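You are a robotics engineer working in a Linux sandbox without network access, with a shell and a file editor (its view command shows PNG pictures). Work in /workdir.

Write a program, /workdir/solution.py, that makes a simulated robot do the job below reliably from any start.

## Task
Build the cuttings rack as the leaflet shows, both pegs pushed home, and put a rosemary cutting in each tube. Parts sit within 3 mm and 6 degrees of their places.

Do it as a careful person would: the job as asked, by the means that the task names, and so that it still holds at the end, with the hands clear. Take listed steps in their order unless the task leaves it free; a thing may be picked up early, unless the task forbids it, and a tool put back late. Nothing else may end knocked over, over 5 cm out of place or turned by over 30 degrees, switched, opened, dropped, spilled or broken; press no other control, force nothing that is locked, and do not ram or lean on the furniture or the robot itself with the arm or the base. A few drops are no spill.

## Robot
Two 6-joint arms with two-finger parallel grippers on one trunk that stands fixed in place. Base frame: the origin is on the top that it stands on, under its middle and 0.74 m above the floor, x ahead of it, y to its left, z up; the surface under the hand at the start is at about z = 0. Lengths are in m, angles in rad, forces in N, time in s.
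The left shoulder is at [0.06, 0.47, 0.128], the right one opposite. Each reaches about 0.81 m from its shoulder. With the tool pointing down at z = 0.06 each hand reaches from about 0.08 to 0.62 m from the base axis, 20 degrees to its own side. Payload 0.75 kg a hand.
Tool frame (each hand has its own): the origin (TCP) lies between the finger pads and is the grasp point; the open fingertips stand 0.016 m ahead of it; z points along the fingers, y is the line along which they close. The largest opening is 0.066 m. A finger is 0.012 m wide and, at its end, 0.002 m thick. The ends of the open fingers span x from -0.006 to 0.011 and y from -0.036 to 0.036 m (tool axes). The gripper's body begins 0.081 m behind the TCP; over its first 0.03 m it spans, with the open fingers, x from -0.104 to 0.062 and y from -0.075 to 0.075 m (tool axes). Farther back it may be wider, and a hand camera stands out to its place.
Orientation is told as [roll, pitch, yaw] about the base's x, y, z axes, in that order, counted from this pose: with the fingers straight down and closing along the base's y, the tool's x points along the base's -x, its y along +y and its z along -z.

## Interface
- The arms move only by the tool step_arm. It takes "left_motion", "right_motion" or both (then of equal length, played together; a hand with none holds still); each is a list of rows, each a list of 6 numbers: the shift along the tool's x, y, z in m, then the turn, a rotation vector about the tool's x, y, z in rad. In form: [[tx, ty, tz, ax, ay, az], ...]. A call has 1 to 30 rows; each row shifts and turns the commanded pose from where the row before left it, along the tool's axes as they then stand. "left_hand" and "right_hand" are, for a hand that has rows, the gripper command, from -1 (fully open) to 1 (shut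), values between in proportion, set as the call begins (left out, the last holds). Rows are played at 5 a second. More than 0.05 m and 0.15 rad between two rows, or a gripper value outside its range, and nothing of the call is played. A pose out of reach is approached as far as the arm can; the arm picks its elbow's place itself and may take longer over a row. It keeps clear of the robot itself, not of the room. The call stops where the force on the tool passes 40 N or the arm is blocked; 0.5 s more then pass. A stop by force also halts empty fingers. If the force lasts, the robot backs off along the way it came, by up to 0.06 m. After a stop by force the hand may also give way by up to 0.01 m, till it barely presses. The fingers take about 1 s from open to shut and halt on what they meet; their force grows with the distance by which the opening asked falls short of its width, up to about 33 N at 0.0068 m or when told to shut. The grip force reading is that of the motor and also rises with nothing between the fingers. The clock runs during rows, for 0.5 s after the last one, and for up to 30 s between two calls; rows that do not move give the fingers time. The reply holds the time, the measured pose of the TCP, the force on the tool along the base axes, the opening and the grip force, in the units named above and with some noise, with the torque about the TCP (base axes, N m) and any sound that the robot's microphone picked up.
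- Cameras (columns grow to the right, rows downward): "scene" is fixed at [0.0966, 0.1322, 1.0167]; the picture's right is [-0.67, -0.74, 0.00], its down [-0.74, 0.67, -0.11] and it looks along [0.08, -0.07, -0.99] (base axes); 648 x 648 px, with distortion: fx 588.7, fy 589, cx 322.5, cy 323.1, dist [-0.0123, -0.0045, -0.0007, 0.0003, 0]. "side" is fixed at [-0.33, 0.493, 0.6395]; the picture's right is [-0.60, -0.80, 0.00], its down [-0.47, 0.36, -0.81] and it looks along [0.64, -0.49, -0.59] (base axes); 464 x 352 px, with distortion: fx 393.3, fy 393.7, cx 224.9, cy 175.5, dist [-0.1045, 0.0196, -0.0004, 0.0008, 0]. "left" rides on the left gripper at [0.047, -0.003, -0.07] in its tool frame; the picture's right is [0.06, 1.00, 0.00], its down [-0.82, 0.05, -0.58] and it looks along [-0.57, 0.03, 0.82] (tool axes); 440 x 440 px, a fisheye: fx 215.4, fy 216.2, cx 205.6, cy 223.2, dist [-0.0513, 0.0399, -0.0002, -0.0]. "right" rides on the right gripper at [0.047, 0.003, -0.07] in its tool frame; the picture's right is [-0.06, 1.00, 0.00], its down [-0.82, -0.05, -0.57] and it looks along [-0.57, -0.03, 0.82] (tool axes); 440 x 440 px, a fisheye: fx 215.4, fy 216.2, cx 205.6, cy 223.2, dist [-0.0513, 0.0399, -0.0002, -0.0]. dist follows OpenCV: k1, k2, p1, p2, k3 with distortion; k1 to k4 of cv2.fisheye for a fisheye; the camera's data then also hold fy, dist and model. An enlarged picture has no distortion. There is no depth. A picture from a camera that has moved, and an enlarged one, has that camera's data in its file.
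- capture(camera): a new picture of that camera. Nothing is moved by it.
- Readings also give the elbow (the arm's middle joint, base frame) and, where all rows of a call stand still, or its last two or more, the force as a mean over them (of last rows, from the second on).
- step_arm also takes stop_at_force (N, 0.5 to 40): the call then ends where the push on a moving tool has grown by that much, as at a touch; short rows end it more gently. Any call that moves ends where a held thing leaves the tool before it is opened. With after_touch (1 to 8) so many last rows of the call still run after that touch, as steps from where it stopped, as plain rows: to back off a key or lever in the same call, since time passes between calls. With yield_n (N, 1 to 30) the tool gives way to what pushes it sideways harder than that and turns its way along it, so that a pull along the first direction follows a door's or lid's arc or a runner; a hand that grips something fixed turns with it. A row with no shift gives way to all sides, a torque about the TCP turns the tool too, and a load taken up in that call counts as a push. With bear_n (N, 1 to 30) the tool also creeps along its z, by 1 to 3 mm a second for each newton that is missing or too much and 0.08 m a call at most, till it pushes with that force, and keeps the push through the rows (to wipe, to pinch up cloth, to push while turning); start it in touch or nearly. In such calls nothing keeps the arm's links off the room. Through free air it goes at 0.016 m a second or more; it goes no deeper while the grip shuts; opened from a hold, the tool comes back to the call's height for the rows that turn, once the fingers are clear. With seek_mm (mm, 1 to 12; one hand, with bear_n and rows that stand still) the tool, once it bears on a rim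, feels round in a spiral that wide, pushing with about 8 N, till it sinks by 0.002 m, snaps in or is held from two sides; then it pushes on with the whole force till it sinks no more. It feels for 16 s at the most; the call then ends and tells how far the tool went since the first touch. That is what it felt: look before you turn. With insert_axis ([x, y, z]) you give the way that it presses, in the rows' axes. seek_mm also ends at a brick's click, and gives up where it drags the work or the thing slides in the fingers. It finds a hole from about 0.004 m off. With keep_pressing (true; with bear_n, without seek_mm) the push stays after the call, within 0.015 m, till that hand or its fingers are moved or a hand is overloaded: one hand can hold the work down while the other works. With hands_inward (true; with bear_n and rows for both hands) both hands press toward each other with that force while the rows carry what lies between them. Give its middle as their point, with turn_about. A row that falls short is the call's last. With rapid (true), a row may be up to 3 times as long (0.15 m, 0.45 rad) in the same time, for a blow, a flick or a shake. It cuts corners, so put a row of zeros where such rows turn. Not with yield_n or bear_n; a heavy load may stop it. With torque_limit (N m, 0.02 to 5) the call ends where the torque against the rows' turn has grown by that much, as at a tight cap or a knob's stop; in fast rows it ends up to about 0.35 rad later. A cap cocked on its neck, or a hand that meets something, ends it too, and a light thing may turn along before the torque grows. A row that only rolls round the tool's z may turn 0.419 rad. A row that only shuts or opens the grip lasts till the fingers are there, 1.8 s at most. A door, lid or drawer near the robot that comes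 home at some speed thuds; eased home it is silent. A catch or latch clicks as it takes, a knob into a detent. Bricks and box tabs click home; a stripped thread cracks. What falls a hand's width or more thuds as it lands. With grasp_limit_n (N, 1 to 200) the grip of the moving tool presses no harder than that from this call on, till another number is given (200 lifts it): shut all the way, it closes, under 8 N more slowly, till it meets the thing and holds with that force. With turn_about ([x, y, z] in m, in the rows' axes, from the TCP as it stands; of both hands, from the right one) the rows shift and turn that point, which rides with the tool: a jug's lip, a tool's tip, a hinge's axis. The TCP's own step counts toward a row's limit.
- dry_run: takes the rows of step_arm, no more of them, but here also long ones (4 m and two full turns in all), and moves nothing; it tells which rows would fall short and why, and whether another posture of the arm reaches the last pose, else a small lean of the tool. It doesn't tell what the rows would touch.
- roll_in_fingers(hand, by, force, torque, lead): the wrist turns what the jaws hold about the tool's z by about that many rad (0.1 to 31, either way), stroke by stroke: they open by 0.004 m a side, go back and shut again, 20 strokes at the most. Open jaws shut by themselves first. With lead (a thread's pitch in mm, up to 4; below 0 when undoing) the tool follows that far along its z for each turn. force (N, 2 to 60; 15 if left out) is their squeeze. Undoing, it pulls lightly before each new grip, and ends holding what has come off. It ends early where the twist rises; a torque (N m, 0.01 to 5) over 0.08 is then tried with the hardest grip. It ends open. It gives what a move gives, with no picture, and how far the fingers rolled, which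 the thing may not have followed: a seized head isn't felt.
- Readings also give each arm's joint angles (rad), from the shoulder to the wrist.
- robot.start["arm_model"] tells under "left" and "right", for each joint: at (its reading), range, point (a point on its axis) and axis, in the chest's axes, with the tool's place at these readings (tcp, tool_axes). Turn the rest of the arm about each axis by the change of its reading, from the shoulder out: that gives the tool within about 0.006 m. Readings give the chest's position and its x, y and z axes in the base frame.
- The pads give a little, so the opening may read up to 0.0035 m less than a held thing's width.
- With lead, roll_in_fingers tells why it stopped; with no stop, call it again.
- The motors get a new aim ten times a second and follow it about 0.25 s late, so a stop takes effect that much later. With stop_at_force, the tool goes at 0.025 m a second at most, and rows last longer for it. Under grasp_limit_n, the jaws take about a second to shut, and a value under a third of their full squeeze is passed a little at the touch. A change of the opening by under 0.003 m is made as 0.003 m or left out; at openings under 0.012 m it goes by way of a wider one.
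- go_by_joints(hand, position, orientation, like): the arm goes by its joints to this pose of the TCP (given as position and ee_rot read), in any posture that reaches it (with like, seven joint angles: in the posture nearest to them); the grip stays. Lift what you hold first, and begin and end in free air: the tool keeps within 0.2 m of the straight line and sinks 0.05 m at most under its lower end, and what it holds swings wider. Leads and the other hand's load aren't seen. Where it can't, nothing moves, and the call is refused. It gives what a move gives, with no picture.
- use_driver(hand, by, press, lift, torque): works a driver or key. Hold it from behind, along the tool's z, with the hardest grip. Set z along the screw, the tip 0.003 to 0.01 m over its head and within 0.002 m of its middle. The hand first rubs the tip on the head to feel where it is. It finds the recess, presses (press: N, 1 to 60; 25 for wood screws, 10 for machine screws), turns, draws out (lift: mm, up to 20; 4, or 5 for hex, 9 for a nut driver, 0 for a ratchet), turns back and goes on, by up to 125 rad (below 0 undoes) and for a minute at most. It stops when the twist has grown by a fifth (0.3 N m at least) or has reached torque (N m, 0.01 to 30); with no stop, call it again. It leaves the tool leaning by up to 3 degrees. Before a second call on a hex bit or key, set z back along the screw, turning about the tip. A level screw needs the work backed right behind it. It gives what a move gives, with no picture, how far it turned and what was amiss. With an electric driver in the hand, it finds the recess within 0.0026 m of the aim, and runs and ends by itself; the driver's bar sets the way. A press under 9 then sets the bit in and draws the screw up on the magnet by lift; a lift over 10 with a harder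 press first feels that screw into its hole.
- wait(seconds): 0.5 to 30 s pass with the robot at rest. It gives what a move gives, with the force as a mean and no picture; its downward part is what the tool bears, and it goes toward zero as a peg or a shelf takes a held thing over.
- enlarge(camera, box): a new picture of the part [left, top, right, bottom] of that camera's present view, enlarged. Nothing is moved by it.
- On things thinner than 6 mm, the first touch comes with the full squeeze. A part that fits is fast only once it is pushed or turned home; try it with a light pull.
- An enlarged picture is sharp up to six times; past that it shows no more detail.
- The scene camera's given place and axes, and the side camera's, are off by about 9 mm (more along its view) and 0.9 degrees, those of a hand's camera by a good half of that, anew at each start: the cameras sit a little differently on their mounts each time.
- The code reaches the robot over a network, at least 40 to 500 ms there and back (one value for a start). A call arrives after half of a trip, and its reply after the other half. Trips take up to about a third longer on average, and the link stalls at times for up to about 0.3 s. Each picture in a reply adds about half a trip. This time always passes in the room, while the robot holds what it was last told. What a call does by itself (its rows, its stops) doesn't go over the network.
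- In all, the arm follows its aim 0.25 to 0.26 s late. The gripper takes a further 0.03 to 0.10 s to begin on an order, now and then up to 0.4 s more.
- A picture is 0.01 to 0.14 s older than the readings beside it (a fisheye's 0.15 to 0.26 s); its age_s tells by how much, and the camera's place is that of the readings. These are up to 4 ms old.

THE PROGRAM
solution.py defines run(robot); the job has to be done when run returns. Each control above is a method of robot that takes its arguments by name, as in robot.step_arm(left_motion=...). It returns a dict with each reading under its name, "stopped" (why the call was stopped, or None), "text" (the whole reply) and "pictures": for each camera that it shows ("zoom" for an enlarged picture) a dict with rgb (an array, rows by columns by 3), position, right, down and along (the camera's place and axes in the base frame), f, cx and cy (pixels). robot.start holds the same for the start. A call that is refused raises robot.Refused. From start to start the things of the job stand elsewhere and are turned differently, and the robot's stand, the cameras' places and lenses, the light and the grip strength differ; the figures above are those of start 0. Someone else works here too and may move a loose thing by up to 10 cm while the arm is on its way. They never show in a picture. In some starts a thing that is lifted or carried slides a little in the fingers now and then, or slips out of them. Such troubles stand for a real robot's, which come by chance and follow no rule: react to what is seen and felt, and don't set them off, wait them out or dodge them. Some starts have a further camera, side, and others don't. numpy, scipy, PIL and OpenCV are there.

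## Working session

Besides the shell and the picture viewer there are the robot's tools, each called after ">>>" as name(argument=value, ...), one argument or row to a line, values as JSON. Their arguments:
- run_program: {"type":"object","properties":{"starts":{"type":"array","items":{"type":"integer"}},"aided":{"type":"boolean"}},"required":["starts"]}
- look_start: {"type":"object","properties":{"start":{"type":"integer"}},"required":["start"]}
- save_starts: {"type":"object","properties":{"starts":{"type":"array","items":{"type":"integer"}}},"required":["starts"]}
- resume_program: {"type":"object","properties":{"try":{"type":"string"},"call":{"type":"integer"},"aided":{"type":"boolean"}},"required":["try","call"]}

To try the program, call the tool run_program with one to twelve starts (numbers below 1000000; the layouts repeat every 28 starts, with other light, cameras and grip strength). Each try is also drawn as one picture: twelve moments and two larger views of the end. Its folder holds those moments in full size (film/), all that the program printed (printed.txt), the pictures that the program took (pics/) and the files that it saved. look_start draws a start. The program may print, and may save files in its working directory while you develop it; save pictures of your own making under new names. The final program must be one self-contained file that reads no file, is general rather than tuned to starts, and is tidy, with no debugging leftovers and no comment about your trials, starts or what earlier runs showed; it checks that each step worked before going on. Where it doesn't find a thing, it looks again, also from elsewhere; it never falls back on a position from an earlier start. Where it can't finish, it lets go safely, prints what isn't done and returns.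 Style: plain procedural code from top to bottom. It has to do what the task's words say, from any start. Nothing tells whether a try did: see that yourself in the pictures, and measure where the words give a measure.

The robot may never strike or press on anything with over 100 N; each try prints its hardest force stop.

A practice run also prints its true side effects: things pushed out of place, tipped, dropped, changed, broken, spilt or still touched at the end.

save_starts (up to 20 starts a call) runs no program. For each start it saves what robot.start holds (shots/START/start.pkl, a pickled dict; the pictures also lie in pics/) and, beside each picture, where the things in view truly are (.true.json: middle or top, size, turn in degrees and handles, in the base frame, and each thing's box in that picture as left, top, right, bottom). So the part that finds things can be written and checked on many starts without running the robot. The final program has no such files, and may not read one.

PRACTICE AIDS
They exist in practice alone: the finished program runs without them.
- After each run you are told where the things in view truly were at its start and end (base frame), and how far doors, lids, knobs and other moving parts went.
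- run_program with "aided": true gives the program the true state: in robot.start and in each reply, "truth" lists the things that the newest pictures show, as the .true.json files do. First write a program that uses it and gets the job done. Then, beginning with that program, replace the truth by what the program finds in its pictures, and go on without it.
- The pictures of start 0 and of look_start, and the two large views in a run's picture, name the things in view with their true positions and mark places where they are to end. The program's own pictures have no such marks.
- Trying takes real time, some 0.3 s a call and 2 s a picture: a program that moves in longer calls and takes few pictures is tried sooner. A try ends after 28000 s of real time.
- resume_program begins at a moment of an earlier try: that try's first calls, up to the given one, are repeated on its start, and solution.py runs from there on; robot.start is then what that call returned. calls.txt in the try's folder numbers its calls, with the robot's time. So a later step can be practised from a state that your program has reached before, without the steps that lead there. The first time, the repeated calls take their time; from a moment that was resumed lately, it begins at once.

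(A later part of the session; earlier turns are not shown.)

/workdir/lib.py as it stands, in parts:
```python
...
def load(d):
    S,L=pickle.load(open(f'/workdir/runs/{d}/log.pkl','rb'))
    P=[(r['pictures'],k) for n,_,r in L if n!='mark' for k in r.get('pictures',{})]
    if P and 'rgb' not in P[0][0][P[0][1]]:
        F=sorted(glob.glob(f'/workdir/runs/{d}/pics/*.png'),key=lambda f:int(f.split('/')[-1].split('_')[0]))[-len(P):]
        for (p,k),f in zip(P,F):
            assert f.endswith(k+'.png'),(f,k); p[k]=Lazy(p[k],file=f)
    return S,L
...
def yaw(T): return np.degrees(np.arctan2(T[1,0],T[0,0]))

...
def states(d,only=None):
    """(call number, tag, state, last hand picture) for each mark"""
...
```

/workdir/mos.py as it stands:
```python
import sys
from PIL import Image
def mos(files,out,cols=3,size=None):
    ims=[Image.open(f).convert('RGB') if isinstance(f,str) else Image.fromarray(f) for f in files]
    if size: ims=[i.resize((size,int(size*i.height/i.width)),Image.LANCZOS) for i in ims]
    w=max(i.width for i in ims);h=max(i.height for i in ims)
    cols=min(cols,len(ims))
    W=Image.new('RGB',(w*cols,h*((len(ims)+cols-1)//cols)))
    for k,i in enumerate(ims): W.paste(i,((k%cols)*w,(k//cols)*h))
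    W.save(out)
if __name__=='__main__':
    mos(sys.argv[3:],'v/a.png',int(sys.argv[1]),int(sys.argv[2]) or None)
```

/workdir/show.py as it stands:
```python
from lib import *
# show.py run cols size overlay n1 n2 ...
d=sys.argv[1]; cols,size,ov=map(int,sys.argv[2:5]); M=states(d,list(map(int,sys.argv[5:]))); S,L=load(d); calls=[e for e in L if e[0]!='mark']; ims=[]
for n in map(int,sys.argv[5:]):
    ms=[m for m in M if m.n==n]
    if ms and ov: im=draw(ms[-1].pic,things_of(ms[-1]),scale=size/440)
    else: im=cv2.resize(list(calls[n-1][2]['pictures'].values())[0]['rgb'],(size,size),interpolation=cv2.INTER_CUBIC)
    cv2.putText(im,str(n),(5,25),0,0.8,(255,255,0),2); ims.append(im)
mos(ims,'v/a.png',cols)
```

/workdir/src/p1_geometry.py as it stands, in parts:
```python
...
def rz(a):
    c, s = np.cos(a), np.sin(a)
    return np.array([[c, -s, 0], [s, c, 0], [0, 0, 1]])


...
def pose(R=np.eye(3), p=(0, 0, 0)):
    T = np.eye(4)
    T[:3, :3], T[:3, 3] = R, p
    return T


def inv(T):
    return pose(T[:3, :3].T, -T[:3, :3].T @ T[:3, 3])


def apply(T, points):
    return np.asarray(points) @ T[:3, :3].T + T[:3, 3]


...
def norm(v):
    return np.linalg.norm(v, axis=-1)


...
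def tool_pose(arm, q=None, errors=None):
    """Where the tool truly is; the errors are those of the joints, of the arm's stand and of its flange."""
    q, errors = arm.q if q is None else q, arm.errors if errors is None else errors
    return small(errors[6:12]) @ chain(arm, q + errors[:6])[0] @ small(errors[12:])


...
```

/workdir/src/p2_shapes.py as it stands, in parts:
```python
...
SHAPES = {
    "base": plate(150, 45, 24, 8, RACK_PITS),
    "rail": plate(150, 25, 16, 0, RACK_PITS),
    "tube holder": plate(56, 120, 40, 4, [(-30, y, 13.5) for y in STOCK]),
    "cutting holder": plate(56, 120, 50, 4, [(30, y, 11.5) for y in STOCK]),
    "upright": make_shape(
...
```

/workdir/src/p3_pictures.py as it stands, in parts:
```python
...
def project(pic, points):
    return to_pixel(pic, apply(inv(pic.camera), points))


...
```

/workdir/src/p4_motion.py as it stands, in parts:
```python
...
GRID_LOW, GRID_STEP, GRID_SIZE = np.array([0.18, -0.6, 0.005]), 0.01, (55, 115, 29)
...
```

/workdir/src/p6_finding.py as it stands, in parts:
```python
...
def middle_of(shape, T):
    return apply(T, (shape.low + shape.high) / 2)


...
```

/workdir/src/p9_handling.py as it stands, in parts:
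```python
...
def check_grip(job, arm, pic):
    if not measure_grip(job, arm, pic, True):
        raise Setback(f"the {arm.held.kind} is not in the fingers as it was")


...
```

```bash
cd /workdir; for s in 51 52 55 66; do echo == $s; grep -B14 -A3 "setback" runs/025_start$s/debug.txt | cut -c1-150 | grep -v survey; done
```

```text
== 51
439 t751 bring 17.00 F [-0.98  0.24 -0.43] [-0.43  1.02] [0.62 0.92 1.6 ]
440 t753 bring 13.00 F [-0.15 -0.23  0.11] [0.11 0.25] [-0.14  0.99  2.4 ]
441 t755 bring 7.00 T [-0.8  -0.97  0.52] [0.52 1.23] [-0.37  0.77  2.9 ]
442 t756 bring 3.00 T [-0.42 -0.23  0.11] [0.11 0.45] [1.85 0.47 2.4 ]
443 t756 grip cutting [0.71, 0.72] [-0.12 -0.07 -0.  ] [-0.02 -0.63 -0.04]
444 t758 bring -2.00 T [-0.36  0.92  1.35] [1.35 1.02] [ 0.5  -0.96  6.3 ]
445 t758 grip cutting [0.74, 0.75] [-0.01 -0.01  0.06] [ 0.01 -0.57  0.02]
450 t765 rack 0.67 520 [0.44 0.06 0.26 0.04 0.04 0.16]
450 t765 seat cutting [0.73, 0.6, 0.29] [-0.31 -0.26  0.15] [ 0.04  0.03 -0.  ]
450 t765 plan cutting 0.00 right 3.28 60.00 None
455 t781 look cutting 0.33 [9.05 1.27 0.59] [ 0.2  -0.09 -5.5 ]
458 t784 look cutting 0.31 [-0.41 -0.05 -0.26] [-0.25  0.14 -0.56]
461 t789 arrive [ 0.45 -1.23  0.91]
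462 t792 closed 0.50
463 t794 setback the fingers did not close on the cutting
470 t805 findrack [0.83, 0.56, 0.53, 0.48, 0.52, 0.32, 0.33] [ 0.14  0.18 -0.53]
== 52
545 t963 bring 13.00 F [ 1.05  0.38 -1.59] [-1.59  1.14] [ 2.36  2.88 -0.1 ]
546 t965 bring 22.00 F [0.09 0.75 1.62] [1.62 0.75] [ 1.06  0.49 -3.  ]
547 t967 bring 17.00 F [-0.53 -0.5  -0.22] [-0.22  0.73] [-0.85 -0.84  2.2 ]
548 t968 bring 13.00 F [-0.04  0.53 -0.37] [-0.37  0.52] [-0.86 -0.98  2.1 ]
549 t970 bring 7.00 T [-0.69  0.34  0.23] [0.23 0.77] [-0.87 -2.11  1.8 ]
550 t972 bring 3.00 T [-0.4   0.67 -0.14] [-0.14  0.78] [-0.15 -1.13  0.7 ]
551 t972 grip cutting [0.76, 0.77] [-0.08  0.03  0.14] [-0.   -0.24 -0.  ]
552 t974 bring -2.00 T [-1.23  0.11  2.65] [2.65 1.26] [-0.99  0.15  4.2 ]
553 t974 grip cutting [0.73, 0.74] [-0.1   0.03  0.11] [-0.02 -0.33 -0.04]
558 t980 rack 0.77 472 [ 0.15  0.05  0.07  0.02 -0.03  0.11]
558 t980 seat cutting [0.64, 0.51, 0.3] [ 0.55 -0.4   0.44] [-0.02 -0.03 -0.  ]
558 t980 plan cutting 0.00 None 30.00 None ('right', np.float64(2.197339235059099), 24.0, array([13.7,  0. ,  9.5]))
562 t996 look cutting 0.69 [ 0.48  0.19 -0.03] [ 0.12 -0.18 -0.56]
565 t1001 look cutting 0.15 [-0.01 -0.58  0.03] [-0.04  0.06  0.3 ]
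565 t1001 setback the cutting is not where it was
571 t1009 findrack [0.83, 0.29, 0.32, 0.31, 0.31, 0.24, 0.23] [0.54 0.43 0.05]
== 55
462 t932 bring 23.00 F [ 0.38 -0.32  0.18] [0.18 0.49] [ 0.41 -1.28  2.7 ]
463 t934 bring 19.00 F [-0.48 -0.16 -1.22] [-1.22  0.51] [-0.02  0.36  2.9 ]
464 t935 bring 13.00 T [-0.29 -0.17  0.08] [0.08 0.34] [0.7 0.4 2.8]
465 t937 bring 8.00 T [ 0.99 -0.34  3.78] [3.78 1.04] [-1.01  0.25 16.7 ]
466 t937 grip tube [0.53, 0.6] [ 0.03 -0.12 -0.06] [-0.19  1.36  0.02]
466 t937 caught tube 11.87
467 t940 bring 28.00 T [-0.12 -0.67 -0.12] [-0.12  0.68] [ 2.4   0.33 -2.8 ]
468 t942 bring 23.00 F [ 0.02 -0.01 -0.19] [-0.19  0.02] [0.71 1.21 2.9 ]
469 t944 bring 19.00 F [ 0.35  0.19 -0.69] [-0.69  0.4 ] [2.13 0.26 2.1 ]
470 t946 bring 13.00 T [0.33 0.19 0.33] [0.33 0.38] [1.54 0.25 2.8 ]
471 t947 bring 8.00 T [ 1.75 -0.05  3.93] [3.93 1.75] [-0.69 -0.4  16.2 ]
472 t947 grip tube [0.69, 0.67] [-0.09  0.12  0.06] [-0.11  0.21  0.02]
472 t947 caught tube 11.88
473 t950 bring 28.00 T [-1.84 -0.62 -0.79] [-0.79  1.94] [ 0.32  0.16 -4.  ]
473 t950 setback the tube does not go in
480 t961 findrack [0.8, 0.2, 0.19, 0.69, 0.17, 0.16, 0.69] [-0.44 -0.48 -0.24]
484 t976 rack 0.66 793 [ 0.11 -0.4   0.45 -0.   -0.03  0.01]
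484 t976 seat peg [0.69, 0.65, 0.6] [ 0.49 -1.    0.69] [ 0.66  0.76 -0.02]
484 t976 seat peg [0.8, 0.78, 0.73] [-0.14 -1.34  0.43] [ 0.74 -0.43  0.07]
484 t976 seat tube [0.53, 0.44, 0.38, 0.23] [ 0.68  0.04 -0.15] [ 0.28 -0.23  0.  ]
484 t976 seat tube [0.59, 0.54, 0.42, 0.43] [-0.05 -0.05  0.3 ] [ 0.   -0.08 -0.  ]
484 t976 setback the tube cannot be set in from this grip
490 t988 findrack [0.81, 0.19, 0.19, 0.19, 0.29, 0.18, 0.28] [-0.17  0.36 -0.4 ]
--
700 t1380 rack 0.60 224 [-0.2   0.34  0.7   0.01 -0.    0.05]
700 t1380 taker 0.54 87 [-0.98  0.45  0.07 -0.01  0.01  0.  ]
701 t1383 bring 17.00 F [-0.29 -0.22  1.01] [1.01 0.3 ] [ 0.54 -7.57 -0.  ]
702 t1385 bring 13.00 F [ 0.1  -0.35  0.39] [0.39 0.36] [0.01 0.42 1.7 ]
703 t1387 bring 7.00 T [-0.32 -0.03 -1.34] [-1.34  0.37] [ 0.18 -2.62  0.3 ]
704 t1388 bring 3.00 T [-0.46 -0.87 -0.27] [-0.27  1.07] [0.22 0.35 1.9 ]
705 t1388 grip cutting [0.65, 0.64] [ 0.    0.02 -0.12] [ 0.   -0.37  0.  ]
706 t1391 bring -2.00 T [-0.47  0.4   1.75] [1.75 0.6 ] [-0.2   1.06  3.3 ]
707 t1391 grip cutting [0.66, 0.66] [ 0. -0.  0.] [-0.02 -0.12 -0.03]
712 t1398 rack 0.72 591 [-0.18  0.31  0.1   0.06  0.02 -0.07]
712 t1398 seat cutting [0.58, 0.47, 0.26] [-0.86 -0.26  0.57] [ 0.05 -0.   -0.  ]
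712 t1398 plan cutting 0.00 None 30.00 None None
712 t1398 plan cutting 2.00 None 30.00 None None
712 t1398 plan cutting 4.00 None 30.00 None None
712 t1398 setback no cutting can be gripped where it is
718 t1424 findrack [0.79, 0.73, 0.74, 0.26, 0.28, 0.2, 0.2] [ 0.05  0.17 -0.18]
== 66
90 t209 rack 0.90 285 [ 0.25 -0.14 -0.59  0.02 -0.    0.02]
91 t211 bring 23.00 F [-1.03  0.82 -0.34] [-0.34  1.31] [2.32 2.41 2.1 ]
92 t212 bring 19.00 F [0.48 0.07 0.87] [0.87 0.48] [-0.   -0.81  2.2 ]
93 t214 bring 13.00 T [ 0.26 -0.07 -0.35] [-0.35  0.27] [0.11 0.72 1.5 ]
94 t215 bring 9.00 T [ 0.31 -0.27  0.54] [0.54 0.41] [-0.2  -0.83  1.1 ]
95 t217 bring 3.00 T [0.5  0.55 0.34] [0.34 0.74] [-0.2  -0.02  2.7 ]
96 t217 grip upright [0.74, 0.74] [-0.01  0.03  0.06] [ 0.05  0.04 -0.09]
97 t219 bring -2.00 T [0.27 0.37 2.07] [2.07 0.46] [0.43 2.17 8.8 ]
98 t219 grip upright [0.74, 0.74] [ 0.04  0.01 -0.12] [ 0.07  0.15 -0.06]
103 t225 rack 0.83 504 [ 0.18  0.13 -0.11 -0.03 -0.    0.09]
103 t225 seat upright [0.75, 0.57, 0.53] [-0.1  -0.16 -0.26] [-0.11 -0.   -0.1 ]
103 t225 plan rail 0.00 left 0.22 15.00 None
106 t231 look rail 0.78 [ 0.29 -0.39 -0.01] [-0.12  0.   -0.19]
109 t233 look rail 0.21 [-0.07 -1.24  0.15] [-0.01  0.   -0.41]
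109 t233 setback the rail is not where it was
115 t242 findrack [0.83, 0.26, 0.27, 0.31, 0.31, 0.34, 0.34] [-0.11 -0.29  0.3 ]
```

```bash
cd /workdir; awk '$1>=385 && $1<=560' runs/025_start55/debug.txt | grep -v "survey\| F " | cut -c1-130 | head -130
```

```text
386 t799 look tube 0.51 [0.66 0.02 0.25] [-0.03 -0.25 -0.  ]
389 t805 arrive [-0.66 -0.39 -0.75]
390 t807 closed 24.60
392 t810 grip tube [0.56, 0.56, 0.27, 0.41, 0.29, 0.29, 0.24, 0.56, 0.56, 0.56, 0.46, 0.29, 0.17, 0.17, 0.17] [-0.3   0.14 -1.16] 
394 t815 grip tube [0.61, 0.61, 0.28, 0.27, 0.24, 0.33, 0.35, 0.61, 0.6, 0.61, 0.49, 0.27, 0.18, 0.21, 0.29] [ 0.21 -0.1  -0.43] [
394 t815 rack 0.68 413 [-0.19  0.07 -0.18 -0.01  0.01 -0.11]
394 t815 taker 0.78 181 [ 0.03 -0.08 -0.05 -0.01 -0.01  0.03]
396 t819 grip tube [0.61, 0.62] [ 0.03  0.05 -0.04] [-0.1   0.01 -0.  ]
396 t819 rack 0.67 400 [-0.02 -0.14  0.02 -0.01  0.   -0.1 ]
396 t819 taker 0.73 161 [-0.   -0.08 -0.09 -0.02 -0.    0.06]
399 t826 bring 89.00 T [-0.05  1.21  0.33] [0.33 1.21] [ 3.56 -1.05  2.5 ]
400 t828 bring 85.00 T [0.19 0.74 0.96] [0.96 0.77] [ 2.04 -0.28  1.7 ]
401 t828 grip tube [0.56, 0.44] [-0.06 -0.   -0.  ] [-0.1  -0.28 -0.  ]
402 t830 bring 74.00 T [ 0.31  0.72 -1.03] [-1.03  0.78] [1.44 0.08 2.8 ]
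403 t832 bring 55.00 T [-0.02  0.7  -0.23] [-0.23  0.7 ] [0.66 1.12 3.3 ]
404 t834 bring 35.00 T [-0.25  0.82 -0.7 ] [-0.7   0.86] [ 2.24 -1.32  2.2 ]
405 t836 bring 25.00 T [ 0.07  0.78 -1.2 ] [-1.2   0.78] [ 0.93 -0.2   2.8 ]
406 t838 bring 19.00 T [-0.67  0.44 -1.78] [-1.78  0.8 ] [-0.8  -1.16  0.9 ]
407 t838 grip tube [0.67, 0.66] [ 0.06  0.09 -0.07] [-0.13 -0.21 -0.  ]
408 t840 bring 13.00 T [-0.06  0.89 -1.3 ] [-1.3   0.89] [ 1.75 -1.38  8.  ]
409 t842 bring 8.00 T [3.65 0.43 3.12] [3.12 3.67] [ 4.39 -1.43 11.9 ]
410 t844 bring 3.00 T [ 3.96 -0.03  4.35] [4.35 3.96] [ 2.12 -1.13 11.4 ]
411 t844 grip tube [0.62, 0.65] [-0.57 -0.04 -4.22] [-0.16  2.65  0.  ]
411 t844 caught tube 11.55
412 t847 bring 28.00 T [-1.23  0.39 -0.97] [-0.97  1.29] [ 1.22 -0.49 -2.7 ]
415 t852 bring 13.00 T [0.31 0.04 0.22] [0.22 0.31] [ 0.09 -0.05  3.5 ]
416 t854 bring 8.00 T [ 2.1  -0.2   2.75] [2.75 2.11] [ 2.99 -0.84 11.  ]
417 t856 bring 3.00 T [ 2.39 -0.98  3.88] [3.88 2.59] [ 1.91 -0.9  12.3 ]
418 t856 grip tube [0.62, 0.7] [ 0.36 -0.04 -4.92] [-0.44  0.76  0.02]
418 t856 caught tube 11.76
419 t859 bring 28.00 T [-2.1   0.66 -1.03] [-1.03  2.2 ] [-0.43 -0.33 -3.4 ]
422 t864 bring 13.00 T [ 0.24  0.16 -0.57] [-0.57  0.28] [ 1.01 -0.25  2.4 ]
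423 t866 bring 8.00 T [1.75 0.81 2.52] [2.52 1.93] [ 1.02 -0.25 11.7 ]
424 t868 bring 3.00 T [3.49 0.93 5.15] [5.15 3.61] [ 0.77  0.71 12.4 ]
425 t868 grip tube [0.64, 0.58] [-0.18  0.04 -3.55] [-0.02  1.28  0.  ]
425 t868 caught tube 11.68
426 t870 bring 28.00 T [-1.09  0.78 -1.96] [-1.96  1.34] [ 0.04 -0.72 -4.5 ]
429 t876 bring 13.00 T [ 0.02 -0.05  0.45] [0.45 0.05] [1.05 0.2  2.2 ]
430 t878 bring 8.00 T [ 1.84 -0.09  3.18] [3.18 1.84] [ 1.8  -1.88 12.9 ]
431 t880 bring 3.00 T [ 2.61 -0.09  5.38] [5.38 2.61] [ 2.33 -1.96 12.5 ]
432 t880 grip tube [0.6, 0.65] [ 0.51  0.03 -3.9 ] [-0.31  1.56  0.03]
432 t880 caught tube 12.22
433 t882 bring 28.00 T [-1.77  0.17 -0.88] [-0.88  1.78] [-0.04  0.72 -2.5 ]
439 t893 bring 13.00 T [0.59 0.49 0.53] [0.53 0.76] [ 0.98 -0.11  2.5 ]
440 t895 bring 8.00 T [0.52 0.51 3.32] [3.32 0.73] [-1.54 -0.26 16.  ]
441 t897 bring 3.00 T [2.25 0.3  8.53] [8.53 2.27] [-3.35  0.   21.3 ]
442 t897 grip tube [0.55, 0.55] [-0.5   0.13 -0.95] [-0.54 -0.54  0.05]
442 t897 caught tube 12.55
443 t900 bring 28.00 T [-0.15  0.41  0.81] [0.81 0.43] [-0.73  0.54 -3.1 ]
446 t906 bring 13.00 T [ 0.49  0.66 -0.29] [-0.29  0.82] [1.28 0.99 2.8 ]
447 t907 bring 8.00 T [1.01 0.43 4.23] [4.23 1.1 ] [-0.9   1.22 15.4 ]
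448 t907 grip tube [0.56, 0.66] [ 0.46 -0.08  0.7 ] [ 0.13  1.39 -0.01]
448 t907 caught tube 11.51
449 t910 bring 28.00 T [-1.48  1.07 -1.07] [-1.07  1.83] [ 0.02 -0.36 -4.2 ]
452 t915 bring 13.00 T [ 0.13 -0.45  0.56] [0.56 0.47] [-0.03  0.14  3.  ]
453 t917 bring 8.00 T [ 2.05 -0.62  3.57] [3.57 2.14] [-1.22  0.48 14.8 ]
454 t917 grip tube [0.56, 0.56] [-0.27 -0.15 -0.95] [ 0.12 -0.26 -0.02]
454 t917 caught tube 12.55
455 t920 bring 28.00 T [-0.56  1.26 -1.54] [-1.54  1.38] [-0.02  0.36 -4.5 ]
458 t926 bring 13.00 T [ 1.22  0.37 -0.26] [-0.26  1.27] [-0.6   0.35  6.9 ]
459 t927 bring 8.00 T [1.72 0.33 4.64] [4.64 1.76] [-2.4   0.83 18.3 ]
460 t927 grip tube [0.62, 0.6] [0.27 0.07 0.74] [-0.07  0.79  0.01]
460 t927 caught tube 11.88
461 t930 bring 28.00 T [-1.55 -0.9  -1.65] [-1.65  1.79] [-0.33 -0.16 -3.9 ]
464 t935 bring 13.00 T [-0.29 -0.17  0.08] [0.08 0.34] [0.7 0.4 2.8]
465 t937 bring 8.00 T [ 0.99 -0.34  3.78] [3.78 1.04] [-1.01  0.25 16.7 ]
466 t937 grip tube [0.53, 0.6] [ 0.03 -0.12 -0.06] [-0.19  1.36  0.02]
466 t937 caught tube 11.87
467 t940 bring 28.00 T [-0.12 -0.67 -0.12] [-0.12  0.68] [ 2.4   0.33 -2.8 ]
470 t946 bring 13.00 T [0.33 0.19 0.33] [0.33 0.38] [1.54 0.25 2.8 ]
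471 t947 bring 8.00 T [ 1.75 -0.05  3.93] [3.93 1.75] [-0.69 -0.4  16.2 ]
472 t947 grip tube [0.69, 0.67] [-0.09  0.12  0.06] [-0.11  0.21  0.02]
472 t947 caught tube 11.88
473 t950 bring 28.00 T [-1.84 -0.62 -0.79] [-0.79  1.94] [ 0.32  0.16 -4.  ]
473 t950 setback the tube does not go in
480 t961 findrack [0.8, 0.2, 0.19, 0.69, 0.17, 0.16, 0.69] [-0.44 -0.48 -0.24]
484 t976 rack 0.66 793 [ 0.11 -0.4   0.45 -0.   -0.03  0.01]
484 t976 seat peg [0.69, 0.65, 0.6] [ 0.49 -1.    0.69] [ 0.66  0.76 -0.02]
484 t976 seat peg [0.8, 0.78, 0.73] [-0.14 -1.34  0.43] [ 0.74 -0.43  0.07]
484 t976 seat tube [0.53, 0.44, 0.38, 0.23] [ 0.68  0.04 -0.15] [ 0.28 -0.23  0.  ]
484 t976 seat tube [0.59, 0.54, 0.42, 0.43] [-0.05 -0.05  0.3 ] [ 0.   -0.08 -0.  ]
484 t976 setback the tube cannot be set in from this grip
490 t988 findrack [0.81, 0.19, 0.19, 0.19, 0.29, 0.18, 0.28] [-0.17  0.36 -0.4 ]
494 t1003 rack 0.68 386 [-0.39  0.12 -0.04  0.01 -0.01  0.02]
494 t1003 seat peg [0.63, 0.58, 0.38] [ 1.01 -0.48  0.79] [ 0.49  0.5  -0.01]
494 t1003 seat peg [0.0, -0.04, -0.04] [0. 0. 0.] [0. 0. 0.]
494 t1003 seat tube [0.44, 0.39, 0.31, 0.09] [0.05 0.76 0.38] [-0.18  0.01 -0.  ]
494 t1003 seat tube [0.0, -0.04, -0.04, -0.04] [0. 0. 0.] [0. 0. 0.]
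497 t1009 rack 0.69 464 [-0.02 -0.72 -0.11  0.03 -0.01 -0.04]
497 t1009 seat peg [0.51, 0.46, 0.29] [-0.33 -0.53  0.83] [0.26 0.11 0.05]
497 t1009 seat tube [0.53, 0.46, 0.36, 0.18] [-0.37 -0.34 -0.1 ] [ 0.23 -0.23  0.  ]
500 t1021 grip tube [0.54, 0.54] [-0.16 -0.08  0.04] [ 0.33 -0.44 -0.05]
508 t1035 look tube 0.55 [-0.18  0.5   0.03] [-0.24 -0.37 -0.  ]
508 t1035 plan tube 0.00 left 0.00 0.00 None
511 t1039 look tube 0.58 [-0.03 -0.43  0.06] [ 0.04  0.23 -0.01]
514 t1044 look tube 0.53 [0.16 0.04 0.18] [ 0.01 -0.04  0.  ]
517 t1050 arrive [ 0.28 -0.75  0.53]
518 t1052 closed 24.30
520 t1055 grip tube [0.47, 0.49, 0.39, 0.42, 0.33, 0.31, 0.27, 0.56, 0.49, 0.56, 0.44, 0.23, 0.2, 0.21, 0.26] [-1.83 -0.49 -0.7 ] 
522 t1059 grip tube [0.58, 0.5, 0.31, 0.27, 0.34, 0.34, 0.31, 0.58, 0.5, 0.58, 0.47, 0.23, 0.23, 0.21, 0.28] [ 1.18  0.46 -1.33] [
522 t1059 rack 0.65 367 [ 0.67  1.2  -0.63 -0.01 -0.03 -0.1 ]
522 t1059 taker 0.75 157 [-0.11 -0.03 -0.06 -0.01 -0.01  0.03]
524 t1063 grip tube [0.63, 0.64] [ 0.19  0.01 -0.26] [ 0.   -0.04 -0.  ]
524 t1063 rack 0.65 383 [-0.08  0.09 -0.55 -0.   -0.03 -0.05]
524 t1063 taker 0.71 153 [-0.1   0.   -0.05 -0.01 -0.01  0.05]
527 t1070 bring 89.00 T [0.13 0.17 2.69] [2.69 0.21] [ 2.59 -0.14  2.1 ]
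528 t1072 bring 85.00 T [-0.29  0.17  1.59] [1.59 0.34] [ 3.49 -0.78  2.9 ]
529 t1072 grip tube [0.57, 0.37] [ 0.08 -0.01 -0.14] [-0.09 -0.11 -0.  ]
530 t1074 bring 74.00 T [ 0.27 -0.21  0.55] [0.55 0.35] [1.75 0.59 1.8 ]
531 t1076 bring 55.00 T [-0.86 -0.28 -0.24] [-0.24  0.9 ] [ 0.79 -0.23  2.6 ]
532 t1078 bring 35.00 T [-0.   -0.17 -0.64] [-0.64  0.17] [2.01 0.44 2.3 ]
533 t1080 bring 25.00 T [-0.01 -0.18  0.26] [0.26 0.18] [0.86 0.07 1.8 ]
534 t1082 bring 19.00 T [0.96 0.2  0.17] [0.17 0.98] [0.58 0.01 3.  ]
535 t1082 grip tube [0.62, 0.62] [-0.2   0.06  0.14] [ 0.   -0.31 -0.  ]
536 t1084 bring 13.00 T [-0.12  0.23 -0.55] [-0.55  0.26] [ 0.71 -0.18  2.3 ]
537 t1086 bring 8.00 T [3.84 0.21 3.56] [3.56 3.84] [ 2.9   0.97 13.4 ]
538 t1086 grip tube [0.68, 0.7] [-0.19  0.03 -0.38] [ 0.17  1.96 -0.  ]
538 t1086 caught tube 11.95
539 t1089 bring 28.00 T [-1.5  -0.37 -1.15] [-1.15  1.54] [ 0.35  0.6  -4.3 ]
542 t1094 bring 13.00 T [ 0.36  0.27 -0.95] [-0.95  0.45] [0.62 0.45 3.2 ]
543 t1096 bring 8.00 T [3.16 0.34 3.35] [3.35 3.18] [ 2.15  0.48 12.4 ]
544 t1098 bring 3.00 T [3.54 0.59 4.45] [4.45 3.59] [ 1.39  0.58 12.1 ]
545 t1098 grip tube [0.59, 0.65] [ 0.32  0.02 -4.96] [ 0.08  0.39 -0.  ]
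545 t1098 caught tube 12.38
546 t1101 bring 28.00 T [-1.19  0.63 -1.13] [-1.13  1.35] [ 0.82 -0.37 -3.7 ]
549 t1106 bring 13.00 T [ 0.33  0.23 -0.53] [-0.53  0.4 ] [-0.03  0.14  3.2 ]
550 t1108 bring 8.00 T [2.16 0.36 2.68] [2.68 2.19] [ 2.32  0.96 10.7 ]
551 t1110 bring 3.00 T [2.94 0.74 4.57] [4.57 3.03] [ 1.1   0.29 12.2 ]
552 t1110 grip tube [0.59, 0.67] [ 0.61  0.06 -4.76] [-0.11  0.38  0.  ]
552 t1110 caught tube 12.30
```

```bash
cd /workdir; cat > g2.py <<'E'
from lib import *
ims=[]
for d in sys.argv[1:]:
    J=pickle.load(open(f'runs/{d}/job.pkl','rb')); h=(J.clutter<0).sum(2)*0.01
    pic=J.lenses['scene']; im=cv2.resize(pic.rgb,None,fx=1,fy=1).copy()
    S,L=load(d); F=sorted(glob.glob(f'runs/{d}/pics/*scene.png'))[-1]; im=cv2.imread(F)[...,::-1].copy()
    for i in range(GRID_SIZE[0]):
        for j in range(GRID_SIZE[1]):
            if h[i,j]>0:
                u=project(pic,GRID_LOW+[i*0.01,j*0.01,0]); c=cv2.applyColorMap(np.uint8([[min(255,h[i,j]/0.15*255)]]),cv2.COLORMAP_JET)[0,0,::-1]
                cv2.circle(im,tuple(u.round().astype(int).tolist()),1,c.tolist(),-1)
    ims.append(im)
mos(ims,'v/a.png',2)
E
python g2.py 025_start78 025_start51 025_start52 025_start55
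```

```text
(no output)
```

View /workdir/v/a.png

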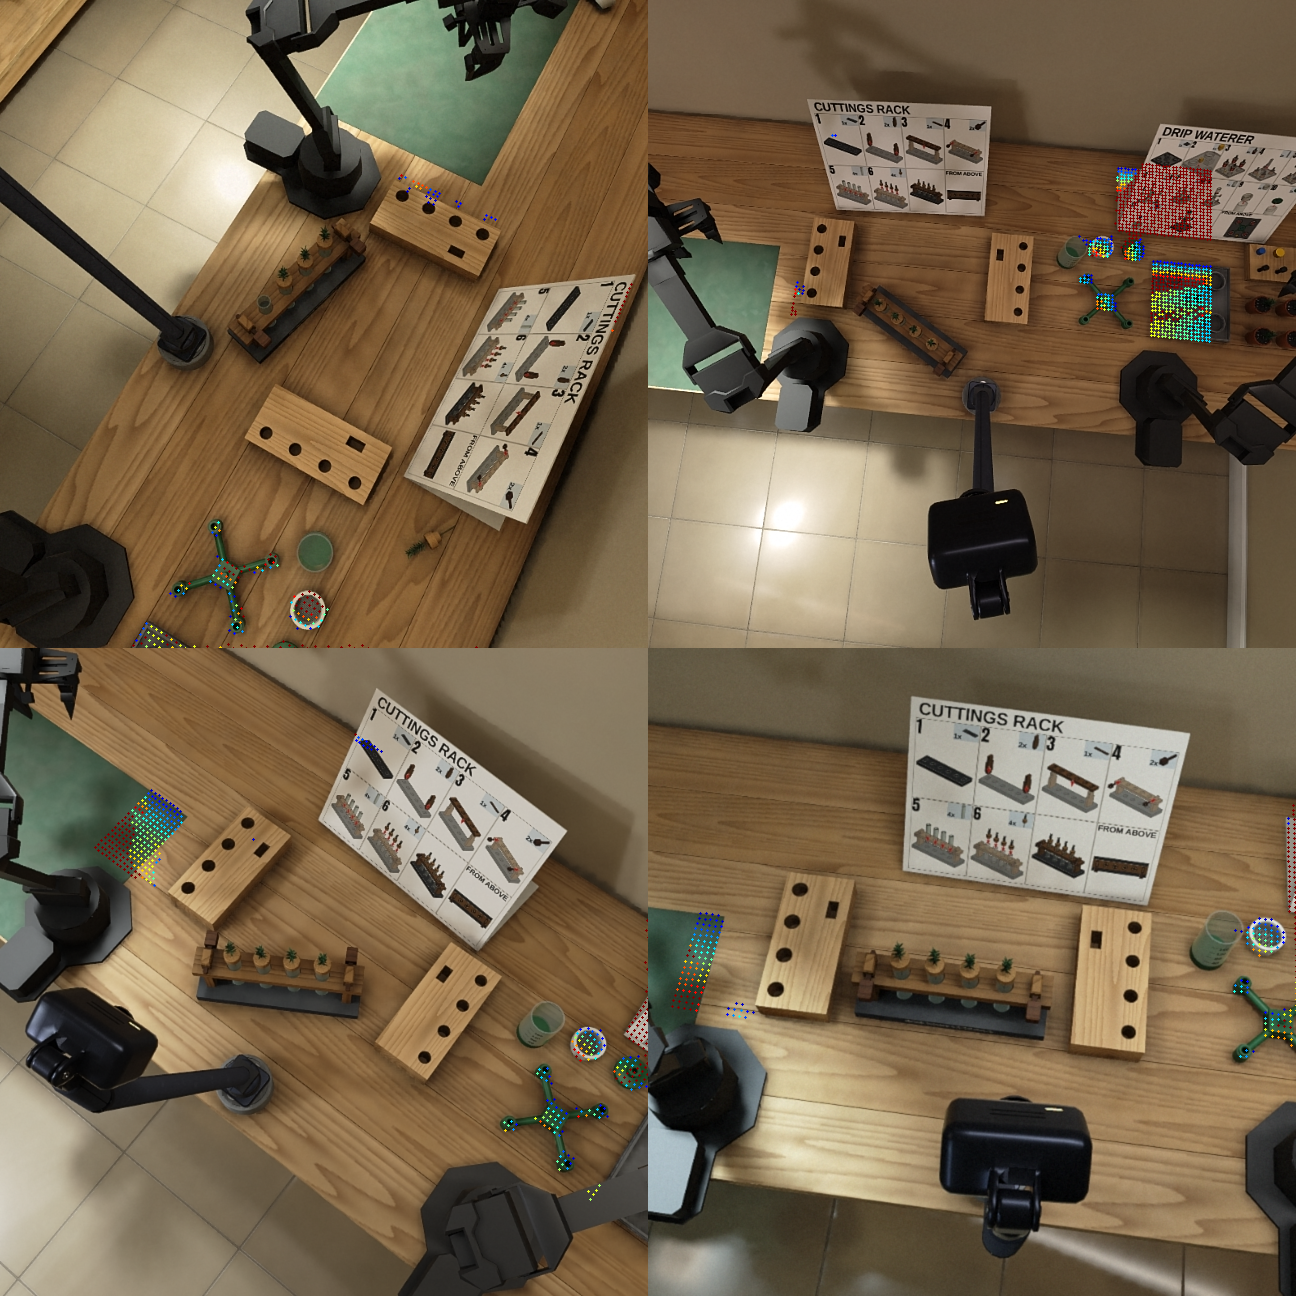

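```bash
cd /workdir; cat > g3.py <<'E'
from lib import *
d=sys.argv[1]; a,b=int(sys.argv[2]),int(sys.argv[3])
M=[m for m in states(d,[]) if a<=m.n<=b and m.tag[0]=='grip']
for m in M:
    arm=[Record(**x) for x in m.state['arms'] if x['held']][0]; T=tool_pose(arm)@arm.in_tool
    B=[P for k,s,P in m.state['parts'] if k=='base'][0]
    tb=[t for t in m.truth if t['name']=='slate base']; tt=[t for t in m.truth if t['name']=='clear tube']
    c=middle_of(SHAPES['tube'],T); t=min(tt,key=lambda t:norm(np.array(t['centre'])-c))
    if m is M[0]: print(t, tb, 'tool',tool_pose(arm)[:3,:3], B)
    if tb: TB=pose(rz(np.radians(tb[0]['yaw_deg'] if 'yaw_deg' in tb[0] else yaw(B))),np.array(tb[0]['centre'])-[0,0,0.012])
    print(m.n,'est centre',apply(inv(B),c)*1000,'tip',apply(inv(B),T[:3,3])*1000,'true centre',apply(inv(TB),t['centre'])*1000,{k:v for k,v in t.items() if k in('size','top')})
E
python g3.py 025_start55 392 600
```

```text
{'name': 'clear tube', 'centre': [0.287, 0.375, 0.143], 'size': [0.025, 0.025, 0.125], 'yaw': -91.0, 'tilt': 0, 'foot_top_z': [0.08, 0.205]} [{'name': 'slate base', 'centre': [0.256, 0.1, 0.012], 'size': [0.3, 0.09, 0.024], 'yaw': -90.0, 'tilt': 0, 'foot_top_z': [0.0, 0.024]}] tool [[-0.871  0.49   0.008]
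 [ 0.49   0.871  0.011]
 [-0.002  0.013 -1.   ]] [[ 0.012  1.     0.     0.254]
 [-1.     0.012  0.     0.099]
 [ 0.    -0.     1.    -0.   ]
 [ 0.     0.     0.     1.   ]]
392 est centre [-276.118   30.139  141.899] tip [-276.785   30.668   79.404] true centre [-274.616   34.239  143.   ] {'size': [0.025, 0.025, 0.125]}
394 est centre [-27.137  -2.736 180.058] tip [-27.492  -2.918 117.559] true centre [-27.022  -1.682 180.   ] {'size': [0.025, 0.025, 0.125]}
396 est centre [-25.064   2.35  176.168] tip [-24.801   2.86  113.67 ] true centre [-24.97    3.242 175.   ] {'size': [0.025, 0.025, 0.125]}
401 est centre [-26.205   0.74  156.368] tip [-26.155   0.733  93.868] true centre [-25.991   1.205 156.   ] {'size': [0.025, 0.025, 0.125]}
407 est centre [-26.796   0.142  87.629] tip [-26.732   0.04   25.129] true centre [-26.999   0.213  87.   ] {'size': [0.025, 0.025, 0.125]}
411 est centre [-23.697   1.33   77.745] tip [-22.485   1.948  15.26 ] true centre [-24.991   1.197  81.   ] {'size': [0.025, 0.025, 0.125]}
418 est centre [-24.579   0.218  77.288] tip [-23.803   0.441  14.793] true centre [-24.991   1.197  81.   ] {'size': [0.025, 0.025, 0.125]}
425 est centre [-23.94    1.643  78.555] tip [-23.009   2.028  16.063] true centre [-24.991   1.197  82.   ] {'size': [0.025, 0.025, 0.125]}
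432 est centre [-24.301   1.661  78.792] tip [-23.52    2.002  16.298] true centre [-24.991   1.197  82.   ] {'size': [0.025, 0.025, 0.125]}
442 est centre [-25.548   0.381  81.941] tip [-24.816   0.799  19.447] true centre [-24.991   1.197  81.   ] {'size': [0.025, 0.025, 0.125]}
448 est centre [-24.595   0.662  82.646] tip [-24.262   0.83   20.147] true centre [-24.999   0.197  81.   ] {'size': [0.025, 0.025, 0.125]}
454 est centre [-25.07    1.055  81.979] tip [-24.623   1.268  19.481] true centre [-24.991   1.197  82.   ] {'size': [0.025, 0.025, 0.125]}
460 est centre [-24.917  -0.056  83.053] tip [-24.546  -0.045  20.555] true centre [-24.999   0.197  81.   ] {'size': [0.025, 0.025, 0.125]}
466 est centre [-24.331   1.148  82.196] tip [-24.086   1.17   19.696] true centre [-23.991   1.189  82.   ] {'size': [0.025, 0.025, 0.125]}
472 est centre [-25.938   0.413  82.34 ] tip [-25.722   0.648  19.841] true centre [-24.991   1.197  82.   ] {'size': [0.025, 0.025, 0.125]}
500 est centre [-29.42  137.551 137.503] tip [-29.415 138.022  75.005] true centre [-25.274 137.329 136.   ] {'size': [0.025, 0.025, 0.125]}
520 est centre [-32.32  136.235 135.177] tip [-32.444 135.882  72.678] true centre [-28.287 136.367 136.   ] {'size': [0.025, 0.025, 0.125]}
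522 est centre [-22.712   1.013 177.325] tip [-22.961   0.839 114.826] true centre [-23.998   0.302 178.   ] {'size': [0.025, 0.025, 0.125]}
524 est centre [-26.7    -1.775 178.776] tip [-26.363  -1.683 116.277] true centre [-27.02  -1.71 178.  ] {'size': [0.025, 0.025, 0.125]}
529 est centre [-26.26   -0.096 157.037] tip [-26.355  -0.11   94.537] true centre [-25.999   0.254 156.   ] {'size': [0.025, 0.025, 0.125]}
535 est centre [-25.436   0.405  89.618] tip [-25.276   0.549  27.118] true centre [-25.999   0.254  88.   ] {'size': [0.025, 0.025, 0.125]}
538 est centre [-23.43    1.625  81.999] tip [-22.787   2.     19.503] true centre [-24.989   1.244  81.   ] {'size': [0.025, 0.025, 0.125]}
545 est centre [-24.316   1.67   77.889] tip [-23.671   2.275  15.395] true centre [-24.989   1.244  82.   ] {'size': [0.025, 0.025, 0.125]}
552 est centre [-24.024   0.874  78.011] tip [-23.463   1.488  15.517] true centre [-24.999   0.244  82.   ] {'size': [0.025, 0.025, 0.125]}
559 est centre [-25.346   0.437  74.921] tip [-25.057   0.487  12.422] true centre [-24.999   0.244  74.   ] {'size': [0.025, 0.025, 0.125]}
561 est centre [-24.767   0.446  75.231] tip [-24.022   0.983  12.738] true centre [-24.999   0.244  74.   ] {'size': [0.025, 0.025, 0.125]}
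563 est centre [-24.272   0.852  76.541] tip [-22.718   1.578  14.065] true centre [-24.999   0.244  74.   ] {'size': [0.025, 0.025, 0.125]}
580 est centre [-276.39   -31.603  142.764] tip [-276.54   -30.847   80.269] true centre [-275.286  -27.249  143.   ] {'size': [0.025, 0.025, 0.125]}
582 est centre [-74.47  -1.13 179.79] tip [-74.146  -1.197 117.291] true centre [-74.006  -0.26  179.   ] {'size': [0.025, 0.025, 0.125]}
584 est centre [-78.426   1.176 174.217] tip [-78.726   1.208 111.718] true centre [-77.979   2.709 173.   ] {'size': [0.025, 0.025, 0.125]}
589 est centre [-77.042   0.565 158.426] tip [-76.584   0.77   95.928] true centre [-76.988   1.688 157.   ] {'size': [0.025, 0.025, 0.125]}
591 est centre [-79.753  -0.566 174.162] tip [-79.99   -0.805 111.663] true centre [-78.997   0.706 173.   ] {'size': [0.025, 0.025, 0.125]}
596 est centre [-78.804   0.829 157.912] tip [-78.514   1.053  95.413] true centre [-77.988   1.687 157.   ] {'size': [0.025, 0.025, 0.125]}
598 est centre [-76.549   1.673 151.249] tip [-75.708   2.026  88.756] true centre [-76.979   2.678 157.   ] {'size': [0.025, 0.025, 0.125]}
```

```bash
cd /workdir; cat > g4.py <<'E'
from lib import *
import re,os
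for d in sorted(os.listdir('runs')):
    if int(d[:3])<19 or not os.path.exists(f'runs/{d}/debug.txt') or not os.path.exists(f'runs/{d}/log.pkl'): continue
    lines=open(f'runs/{d}/debug.txt').read().split('\n')
    S,L=pickle.load(open(f'runs/{d}/log.pkl','rb')); calls=[e for e in L if e[0]!='mark']
    n0=int(lines[0].split()[0]); 
    if n0>50: continue
    kind=None
    for i,l in enumerate(lines):
        w=l.split()
        if len(w)>3 and w[2]=='grip': kind=w[3]
        if len(w)>4 and w[2]=='bring' and kind=='tube' and w[3]=='13.00' and w[4]=='T':
            n=int(w[0]); v=np.array(re.findall(r'\[(.*?)\]',l)[0].split(),float); f=np.array(re.findall(r'\[(.*?)\]',l)[2].split(),float)
            nx=lines[i+1]; v2=np.array(re.findall(r'\[(.*?)\]',nx)[0].split(),float); f2=np.array(re.findall(r'\[(.*?)\]',nx)[2].split(),float)
            caught=[x.split()[-1] for x in lines[i+1:i+6] if 'caught' in x]
            yw=None
            for k in range(n,min(n+4,len(calls))):
                tr=calls[k][2].get('truth')
                if tr:
                    tb=[t for t in tr if t['name']=='slate base']; tt=[t for t in tr if t['name']=='clear tube' and 0.072<t['centre'][2]<0.095]
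                    if tb and tt: yw=(tt[0]['yaw']-tb[0]['yaw'])%90; break
            print(d[:3],d[9:],n,v[:2],round(f[2]),'|',v2,round(f2[2]),'yaw',yw,*caught)
E
python g4.py > v/g4.txt; wc -l v/g4.txt; cat v/g4.txt | sed 's/  */ /g' | cut -c1-90
```

```text
55 v/g4.txt
019 18 357 [-0.79 1. ] 1 | [-2. 0.9 -4.72] 2 yaw 46.0
019 18 404 [0.11 0.32] 0 | [0.39 0.7 0.94] 1 yaw 45.0
019 18 442 [0.19 0.06] 3 | [ 0.2 -0. 0.72] 2 yaw 61.0
019 18 485 [ 0.16 -0.37] 2 | [-1.17 -0.52 -1.32] 2 yaw 75.0
019 2 310 [ 0.2 -0.22] 1 | [ 0.44 -0.1 -0.4 ] 2 yaw 89.0
019 2 357 [ 2.43 -0.28] 2 | [ 1.84 -0.24 1.39] 2 yaw 30.0
019 2 397 [1.58 0.19] 2 | [ 1.49 -0.09 -0.25] 2 yaw 45.0
019 2 441 [1.31 0.61] 3 | [1.13 0.3 0.02] 3 yaw 45.0
019 3 297 [-0.4 0.2] 1 | [-0.46 0.4 0.47] 3 yaw 39.0
019 3 340 [-0.23 0.05] 3 | [-0.4 -0.03 0.25] 3 yaw 45.0
019 3 384 [-0.8 -0.77] 2 | [ 1.05 -0.59 2.84] 10 yaw 60.0 11.97
019 3 393 [0.29 0.31] 2 | [-0.28 0.17 -0.39] 2 yaw 60.0
019 3 433 [ 0.04 -0.08] 3 | [-0.35 -0.33 0.58] 2 yaw 30.0
019 8 326 [-0.68 -0.18] 3 | [-0.42 -0.41 1.56] 2 yaw 45.0
019 8 373 [ 0.09 -0.67] 3 | [0.65 0.08 1.61] 3 yaw 45.0
019 8 433 [-0.46 -0.34] -3 | [-0.02 -0.39 2.59] 10 yaw 58.0
019 8 493 [-0.1 -0.22] 2 | [ 2.74 -0.18 2.27] 12 yaw 73.0
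019 8 615 [-0.96 -1.21] 2 | [ 2.66 -0.5 2.71] 12 yaw 45.0 12.40
019 8 624 [0.43 0.33] 2 | [-0. 0.54 -0.5 ] 2 yaw 45.0
019 8 861 [0.18 0.91] 2 | [ 0.8 0.31 -1.76] 3 yaw 45.0
019 9 391 [-0.5 -0.54] 1 | [-0.58 -0.07 -0.57] 3 yaw 75.0
019 9 431 [ 0.65 -0.55] 3 | [ 0.31 -0.12 0.19] 3 yaw 0.0
019 9 469 [0.14 0.21] 2 | [-0.28 0.3 -0.17] 3 yaw 75.0
019 9 509 [-0.35 0.43] 2 | [-0.2 -0.03 1.41] 3 yaw 87.0
021 29 317 [-0.47 0.81] 3 | [0.05 0.49 0.12] 2 yaw 16.0
021 29 364 [-0.75 0.24] 2 | [-1.21 0.42 -0.76] 3 yaw 35.0
021 29 418 [0.48 0.98] 2 | [-0.53 0.63 -0.89] 2 yaw 60.0
021 29 459 [-1.36 0.13] 3 | [-1.09 2.99 3.19] 17 yaw 16.0 12.43
021 29 468 [0.49 1.49] 4 | [0.15 2.78 2.92] 15 yaw 16.0 12.23
021 29 474 [-0.41 0.55] 2 | [-0.51 1.1 3.38] 14 yaw 16.0 12.42
021 29 486 [0.86 1.13] 3 | [0.72 1.9 3.42] 14 yaw 15.0 12.53
021 29 495 [ 1.3 -0.71] 2 | [ 1.08 -0.13 0.72] 3 yaw 15.0
021 33 332 [-1.14 0.22] 1 | [-0.12 0.52 2.21] 3 yaw 75.0
021 33 378 [-1.01 -0.37] 2 | [-0.77 0.37 0.95] 2 yaw 75.0
021 33 419 [-0.27 0.74] 3 | [2.02 0.71 2.8 ] 12 yaw 0.0 11.81
021 33 425 [-0.34 -0.45] 2 | [ 0.02 -0.27 0.99] 3 yaw 0.0
021 33 465 [-0.49 0.63] 3 | [3.29 0.06 2.34] 15 yaw 0.0
021 36 357 [ 0.14 -0.66] 2 | [ 0.6 -0.54 1.48] 2 yaw 45.0
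021 36 397 [0.69 0.88] 1 | [1.04 0.73 0.05] 3 yaw 46.0
021 36 437 [-0.34 -0.17] 2 | [ 1.62 -0.36 2.59] 10 yaw 60.0
021 36 477 [1.2 0.77] 2 | [1.06 0.4 1.08] 1 yaw 0.0
021 39 291 [1.01 0.77] 0 | [-1.29 0.57 -0.97] -1 yaw 44.0
021 39 334 [0.13 0.97] 2 | [ 0.06 1.06 -0.29] 3 yaw 60.0
021 39 374 [-0.8 -0.28] 3 | [ 2.46 -0.3 1.68] 11 yaw 45.0
021 39 485 [-0.46 -0.68] 3 | [ 0.12 -0.83 -1.99] 2 yaw 44.0
021 39 538 [ 0.06 -0.19] 2 | [ 0.04 -0.25 0.37] 3 yaw 75.0
021 40 306 [-0.1 0. ] 2 | [ 3.09 -0.25 2.84] 12 yaw 75.0 12.24
021 40 312 [ 0.51 -0.52] 2 | [ 0.08 -0.31 0.42] 3 yaw 74.0
021 40 352 [ 0.58 -1.11] 2 | [-0.09 -1.31 0.06] 2 yaw 74.0
021 40 395 [ 0.08 -0. ] 3 | [-0.08 0.06 -0.92] 1 yaw 60.0
021 40 445 [-0.9 0.23] 0 | [-0.83 0.89 0. ] 1 yaw 14.0
021 43 267 [-1.28 0.25] 2 | [-0.43 0.01 1.21] 3 yaw 44.0
021 43 307 [ 0.15 -1.09] 3 | [ 0.34 -0.93 -1.21] 2 yaw 59.0
021 43 348 [1.28 0.39] 1 | [ 1.53 0.49 -0.7 ] 3 yaw 44.0
021 43 386 [0.47 0.64] 1 | [ 0.77 0.49 -0.2 ] 2 yaw 59.0Traceback (most recent call last):
  File "/workdir/g4.py", line 7, in <module>
    n0=int(lines[0].split()[0]);
           ~~~~~~~~~~~~~~~~^^^
IndexError: list index out of range
```

```bash
cd /workdir; sed -i 's/if int(d\[:3\])<19 or/if int(d[:3])<25 or/' g4.py; python g4.py | sed 's/  */ /g' | cut -c1-90; cat > g5.py <<'E'
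from lib import *
# truth: how far parts slid in the fingers between successive 'grip' marks (own estimate), free air only
import os,re
for d in sorted(os.listdir('runs')):
    if int(d[:3]) not in(19,21,24,25) or not os.path.exists(f'runs/{d}/debug.txt'): continue
    lines=open(f'runs/{d}/debug.txt').read().split('\n'); out=[]
    for i,l in enumerate(lines):
        w=l.split()
        if len(w)>3 and w[2]=='grip' and not (lines[i-1].split()[2]=='bring' and lines[i-1].split()[4]=='T'):
            g=re.findall(r'\[(.*?)\]',l); v=np.array(g[1].split(),float); r=np.array(g[2].split(),float)
            if norm(v)>2.8 or norm(r)>5: out.append(f'{w[0]}{w[3][:3]}{np.round(v).astype(int).tolist()}r{r[1]:.0f}{"L" if lines[i-1].split()[2]=="closed" else ""}')
        if len(w)>3 and w[2]=='setback' and ('slipped' in l or 'fingers as' in l): out.append(w[0]+'SLIP-'+w[4])
    print(d,' '.join(out).replace(', ',','))
E
python g5.py
```

```text
025 51 280 [0.79 0.54] 3 | [ 0.37 0.4 -0.69] 2 yaw 29.0
025 51 320 [-0.1 -1.26] 2 | [-0.05 -0.27 -0.4 ] 2 yaw 45.0
025 51 360 [-0.49 0.37] 2 | [-0.7 0.3 -0.87] 2 yaw 44.0
025 51 403 [0.02 1.23] 4 | [1.35 1.3 3.16] 14 yaw 29.0 11.93
025 51 410 [-0.31 -0.07] 2 | [-0.21 0.03 0.22] 3 yaw 29.0
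025 52 286 [-1.54 1.34] 3 | [-2.09 1.19 -1.26] 2 yaw 16.0
025 52 332 [-0.6 0.29] 2 | [ 0.29 0.22 -1.47] 3 yaw 16.0
025 52 372 [ 0.32 -0.27] 2 | [ 3.29 -0.46 3.14] 12 yaw 1.0 11.17
025 52 379 [ 0.3 -0.37] 3 | [ 3.32 -0.34 3.42] 16 yaw 1.0
025 52 422 [-0.13 -0.14] 2 | [ 3.14 -0.01 3.2 ] 14 yaw 31.0 10.80
025 52 429 [-0.22 -0.31] 3 | [0.01 0.25 0.31] 2 yaw 31.0
025 54 335 [-0.56 0. ] 1 | [ 0.07 -0.81 -2.5 ] 2 yaw 15.0 13.63
025 54 345 [-0.01 0.86] 2 | [1.95 0.58 3.94] 6 yaw 14.0 8.82
025 54 357 [-0.04 -0.29] 3 | [-0.81 0. 1.45] 2 yaw 13.0 9.22
019_start11 58upr[2,0,2]r0
019_start18 
019_start2 
019_start3 703tub[8,1,-6]r-34 757tub[-4,0,-11]r-24
019_start8 399tub[-1,0,17]r-1 401tub[0,0,4]r-6 599tub[-2,0,11]r0L 845tub[-4,0,11]r2L
019_start9 532cut[-2,0,-1]r5L 534cut[3,0,6]r2 603cut[7,0,0]r-21
021_start29 207peg[-1,0,-1]r-89L 727cut[-1,0,3]r-0L 776cut[-3,0,-2]r-0L
021_start33 57cut[-2,0,8]r0L 141rai[-2,0,-3]r-1L 549cut[0,0,-3]r0L
021_start36 557cut[-3,0,1]r0 640cut[-2,0,9]r0L
021_start39 420tub[-2,0,-9]r5 466tub[-3,0,4]r-1L
021_start40 204peg[4,-1,-2]r3L
021_start43 505cut[-2,0,6]r-0L
024_start38 
024_start45 
024_start47 79upr[3,0,5]r-3
024_start50 
025_start51 
025_start52 516cut[0,0,-4]r0L
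025_start54 662cut[1,0,-3]r-0L
025_start55 
025_start66 382tub[1,0,4]r1L 581cut[0,0,3]r4
025_start73 275tub[2,0,-2]r-1 529cut[1,0,-3]r0L
025_start75 390tub[-1,0,4]r2 545tub[-3,0,2]r-5
025_start78 Traceback (most recent call last):
  File "/workdir/g4.py", line 15, in <module>
    nx=lines[i+1]; v2=np.array(re.findall(r'\[(.*?)\]',nx)[0].split(),float); f2=np.array(re.findall(r'\[(.*?)\]',nx)[2].split(),float)
                      ~~~~~~~~^^^^^^^^^^^^^^^^^^^^^^^^^^^^^^^^^^^^^^^^^^^^^^
ValueError: could not convert string to float: '0.47,'
```

```bash
cd /workdir; python show.py 025_start55 2 640 1 407 411 ; cp v/a.png v/b.png; python show.py 025_start55 2 640 0 407 411; python -c "
from mos import mos
mos(['v/b.png','v/a.png'],'v/a.png',1)"
```

```text
(no output)
```

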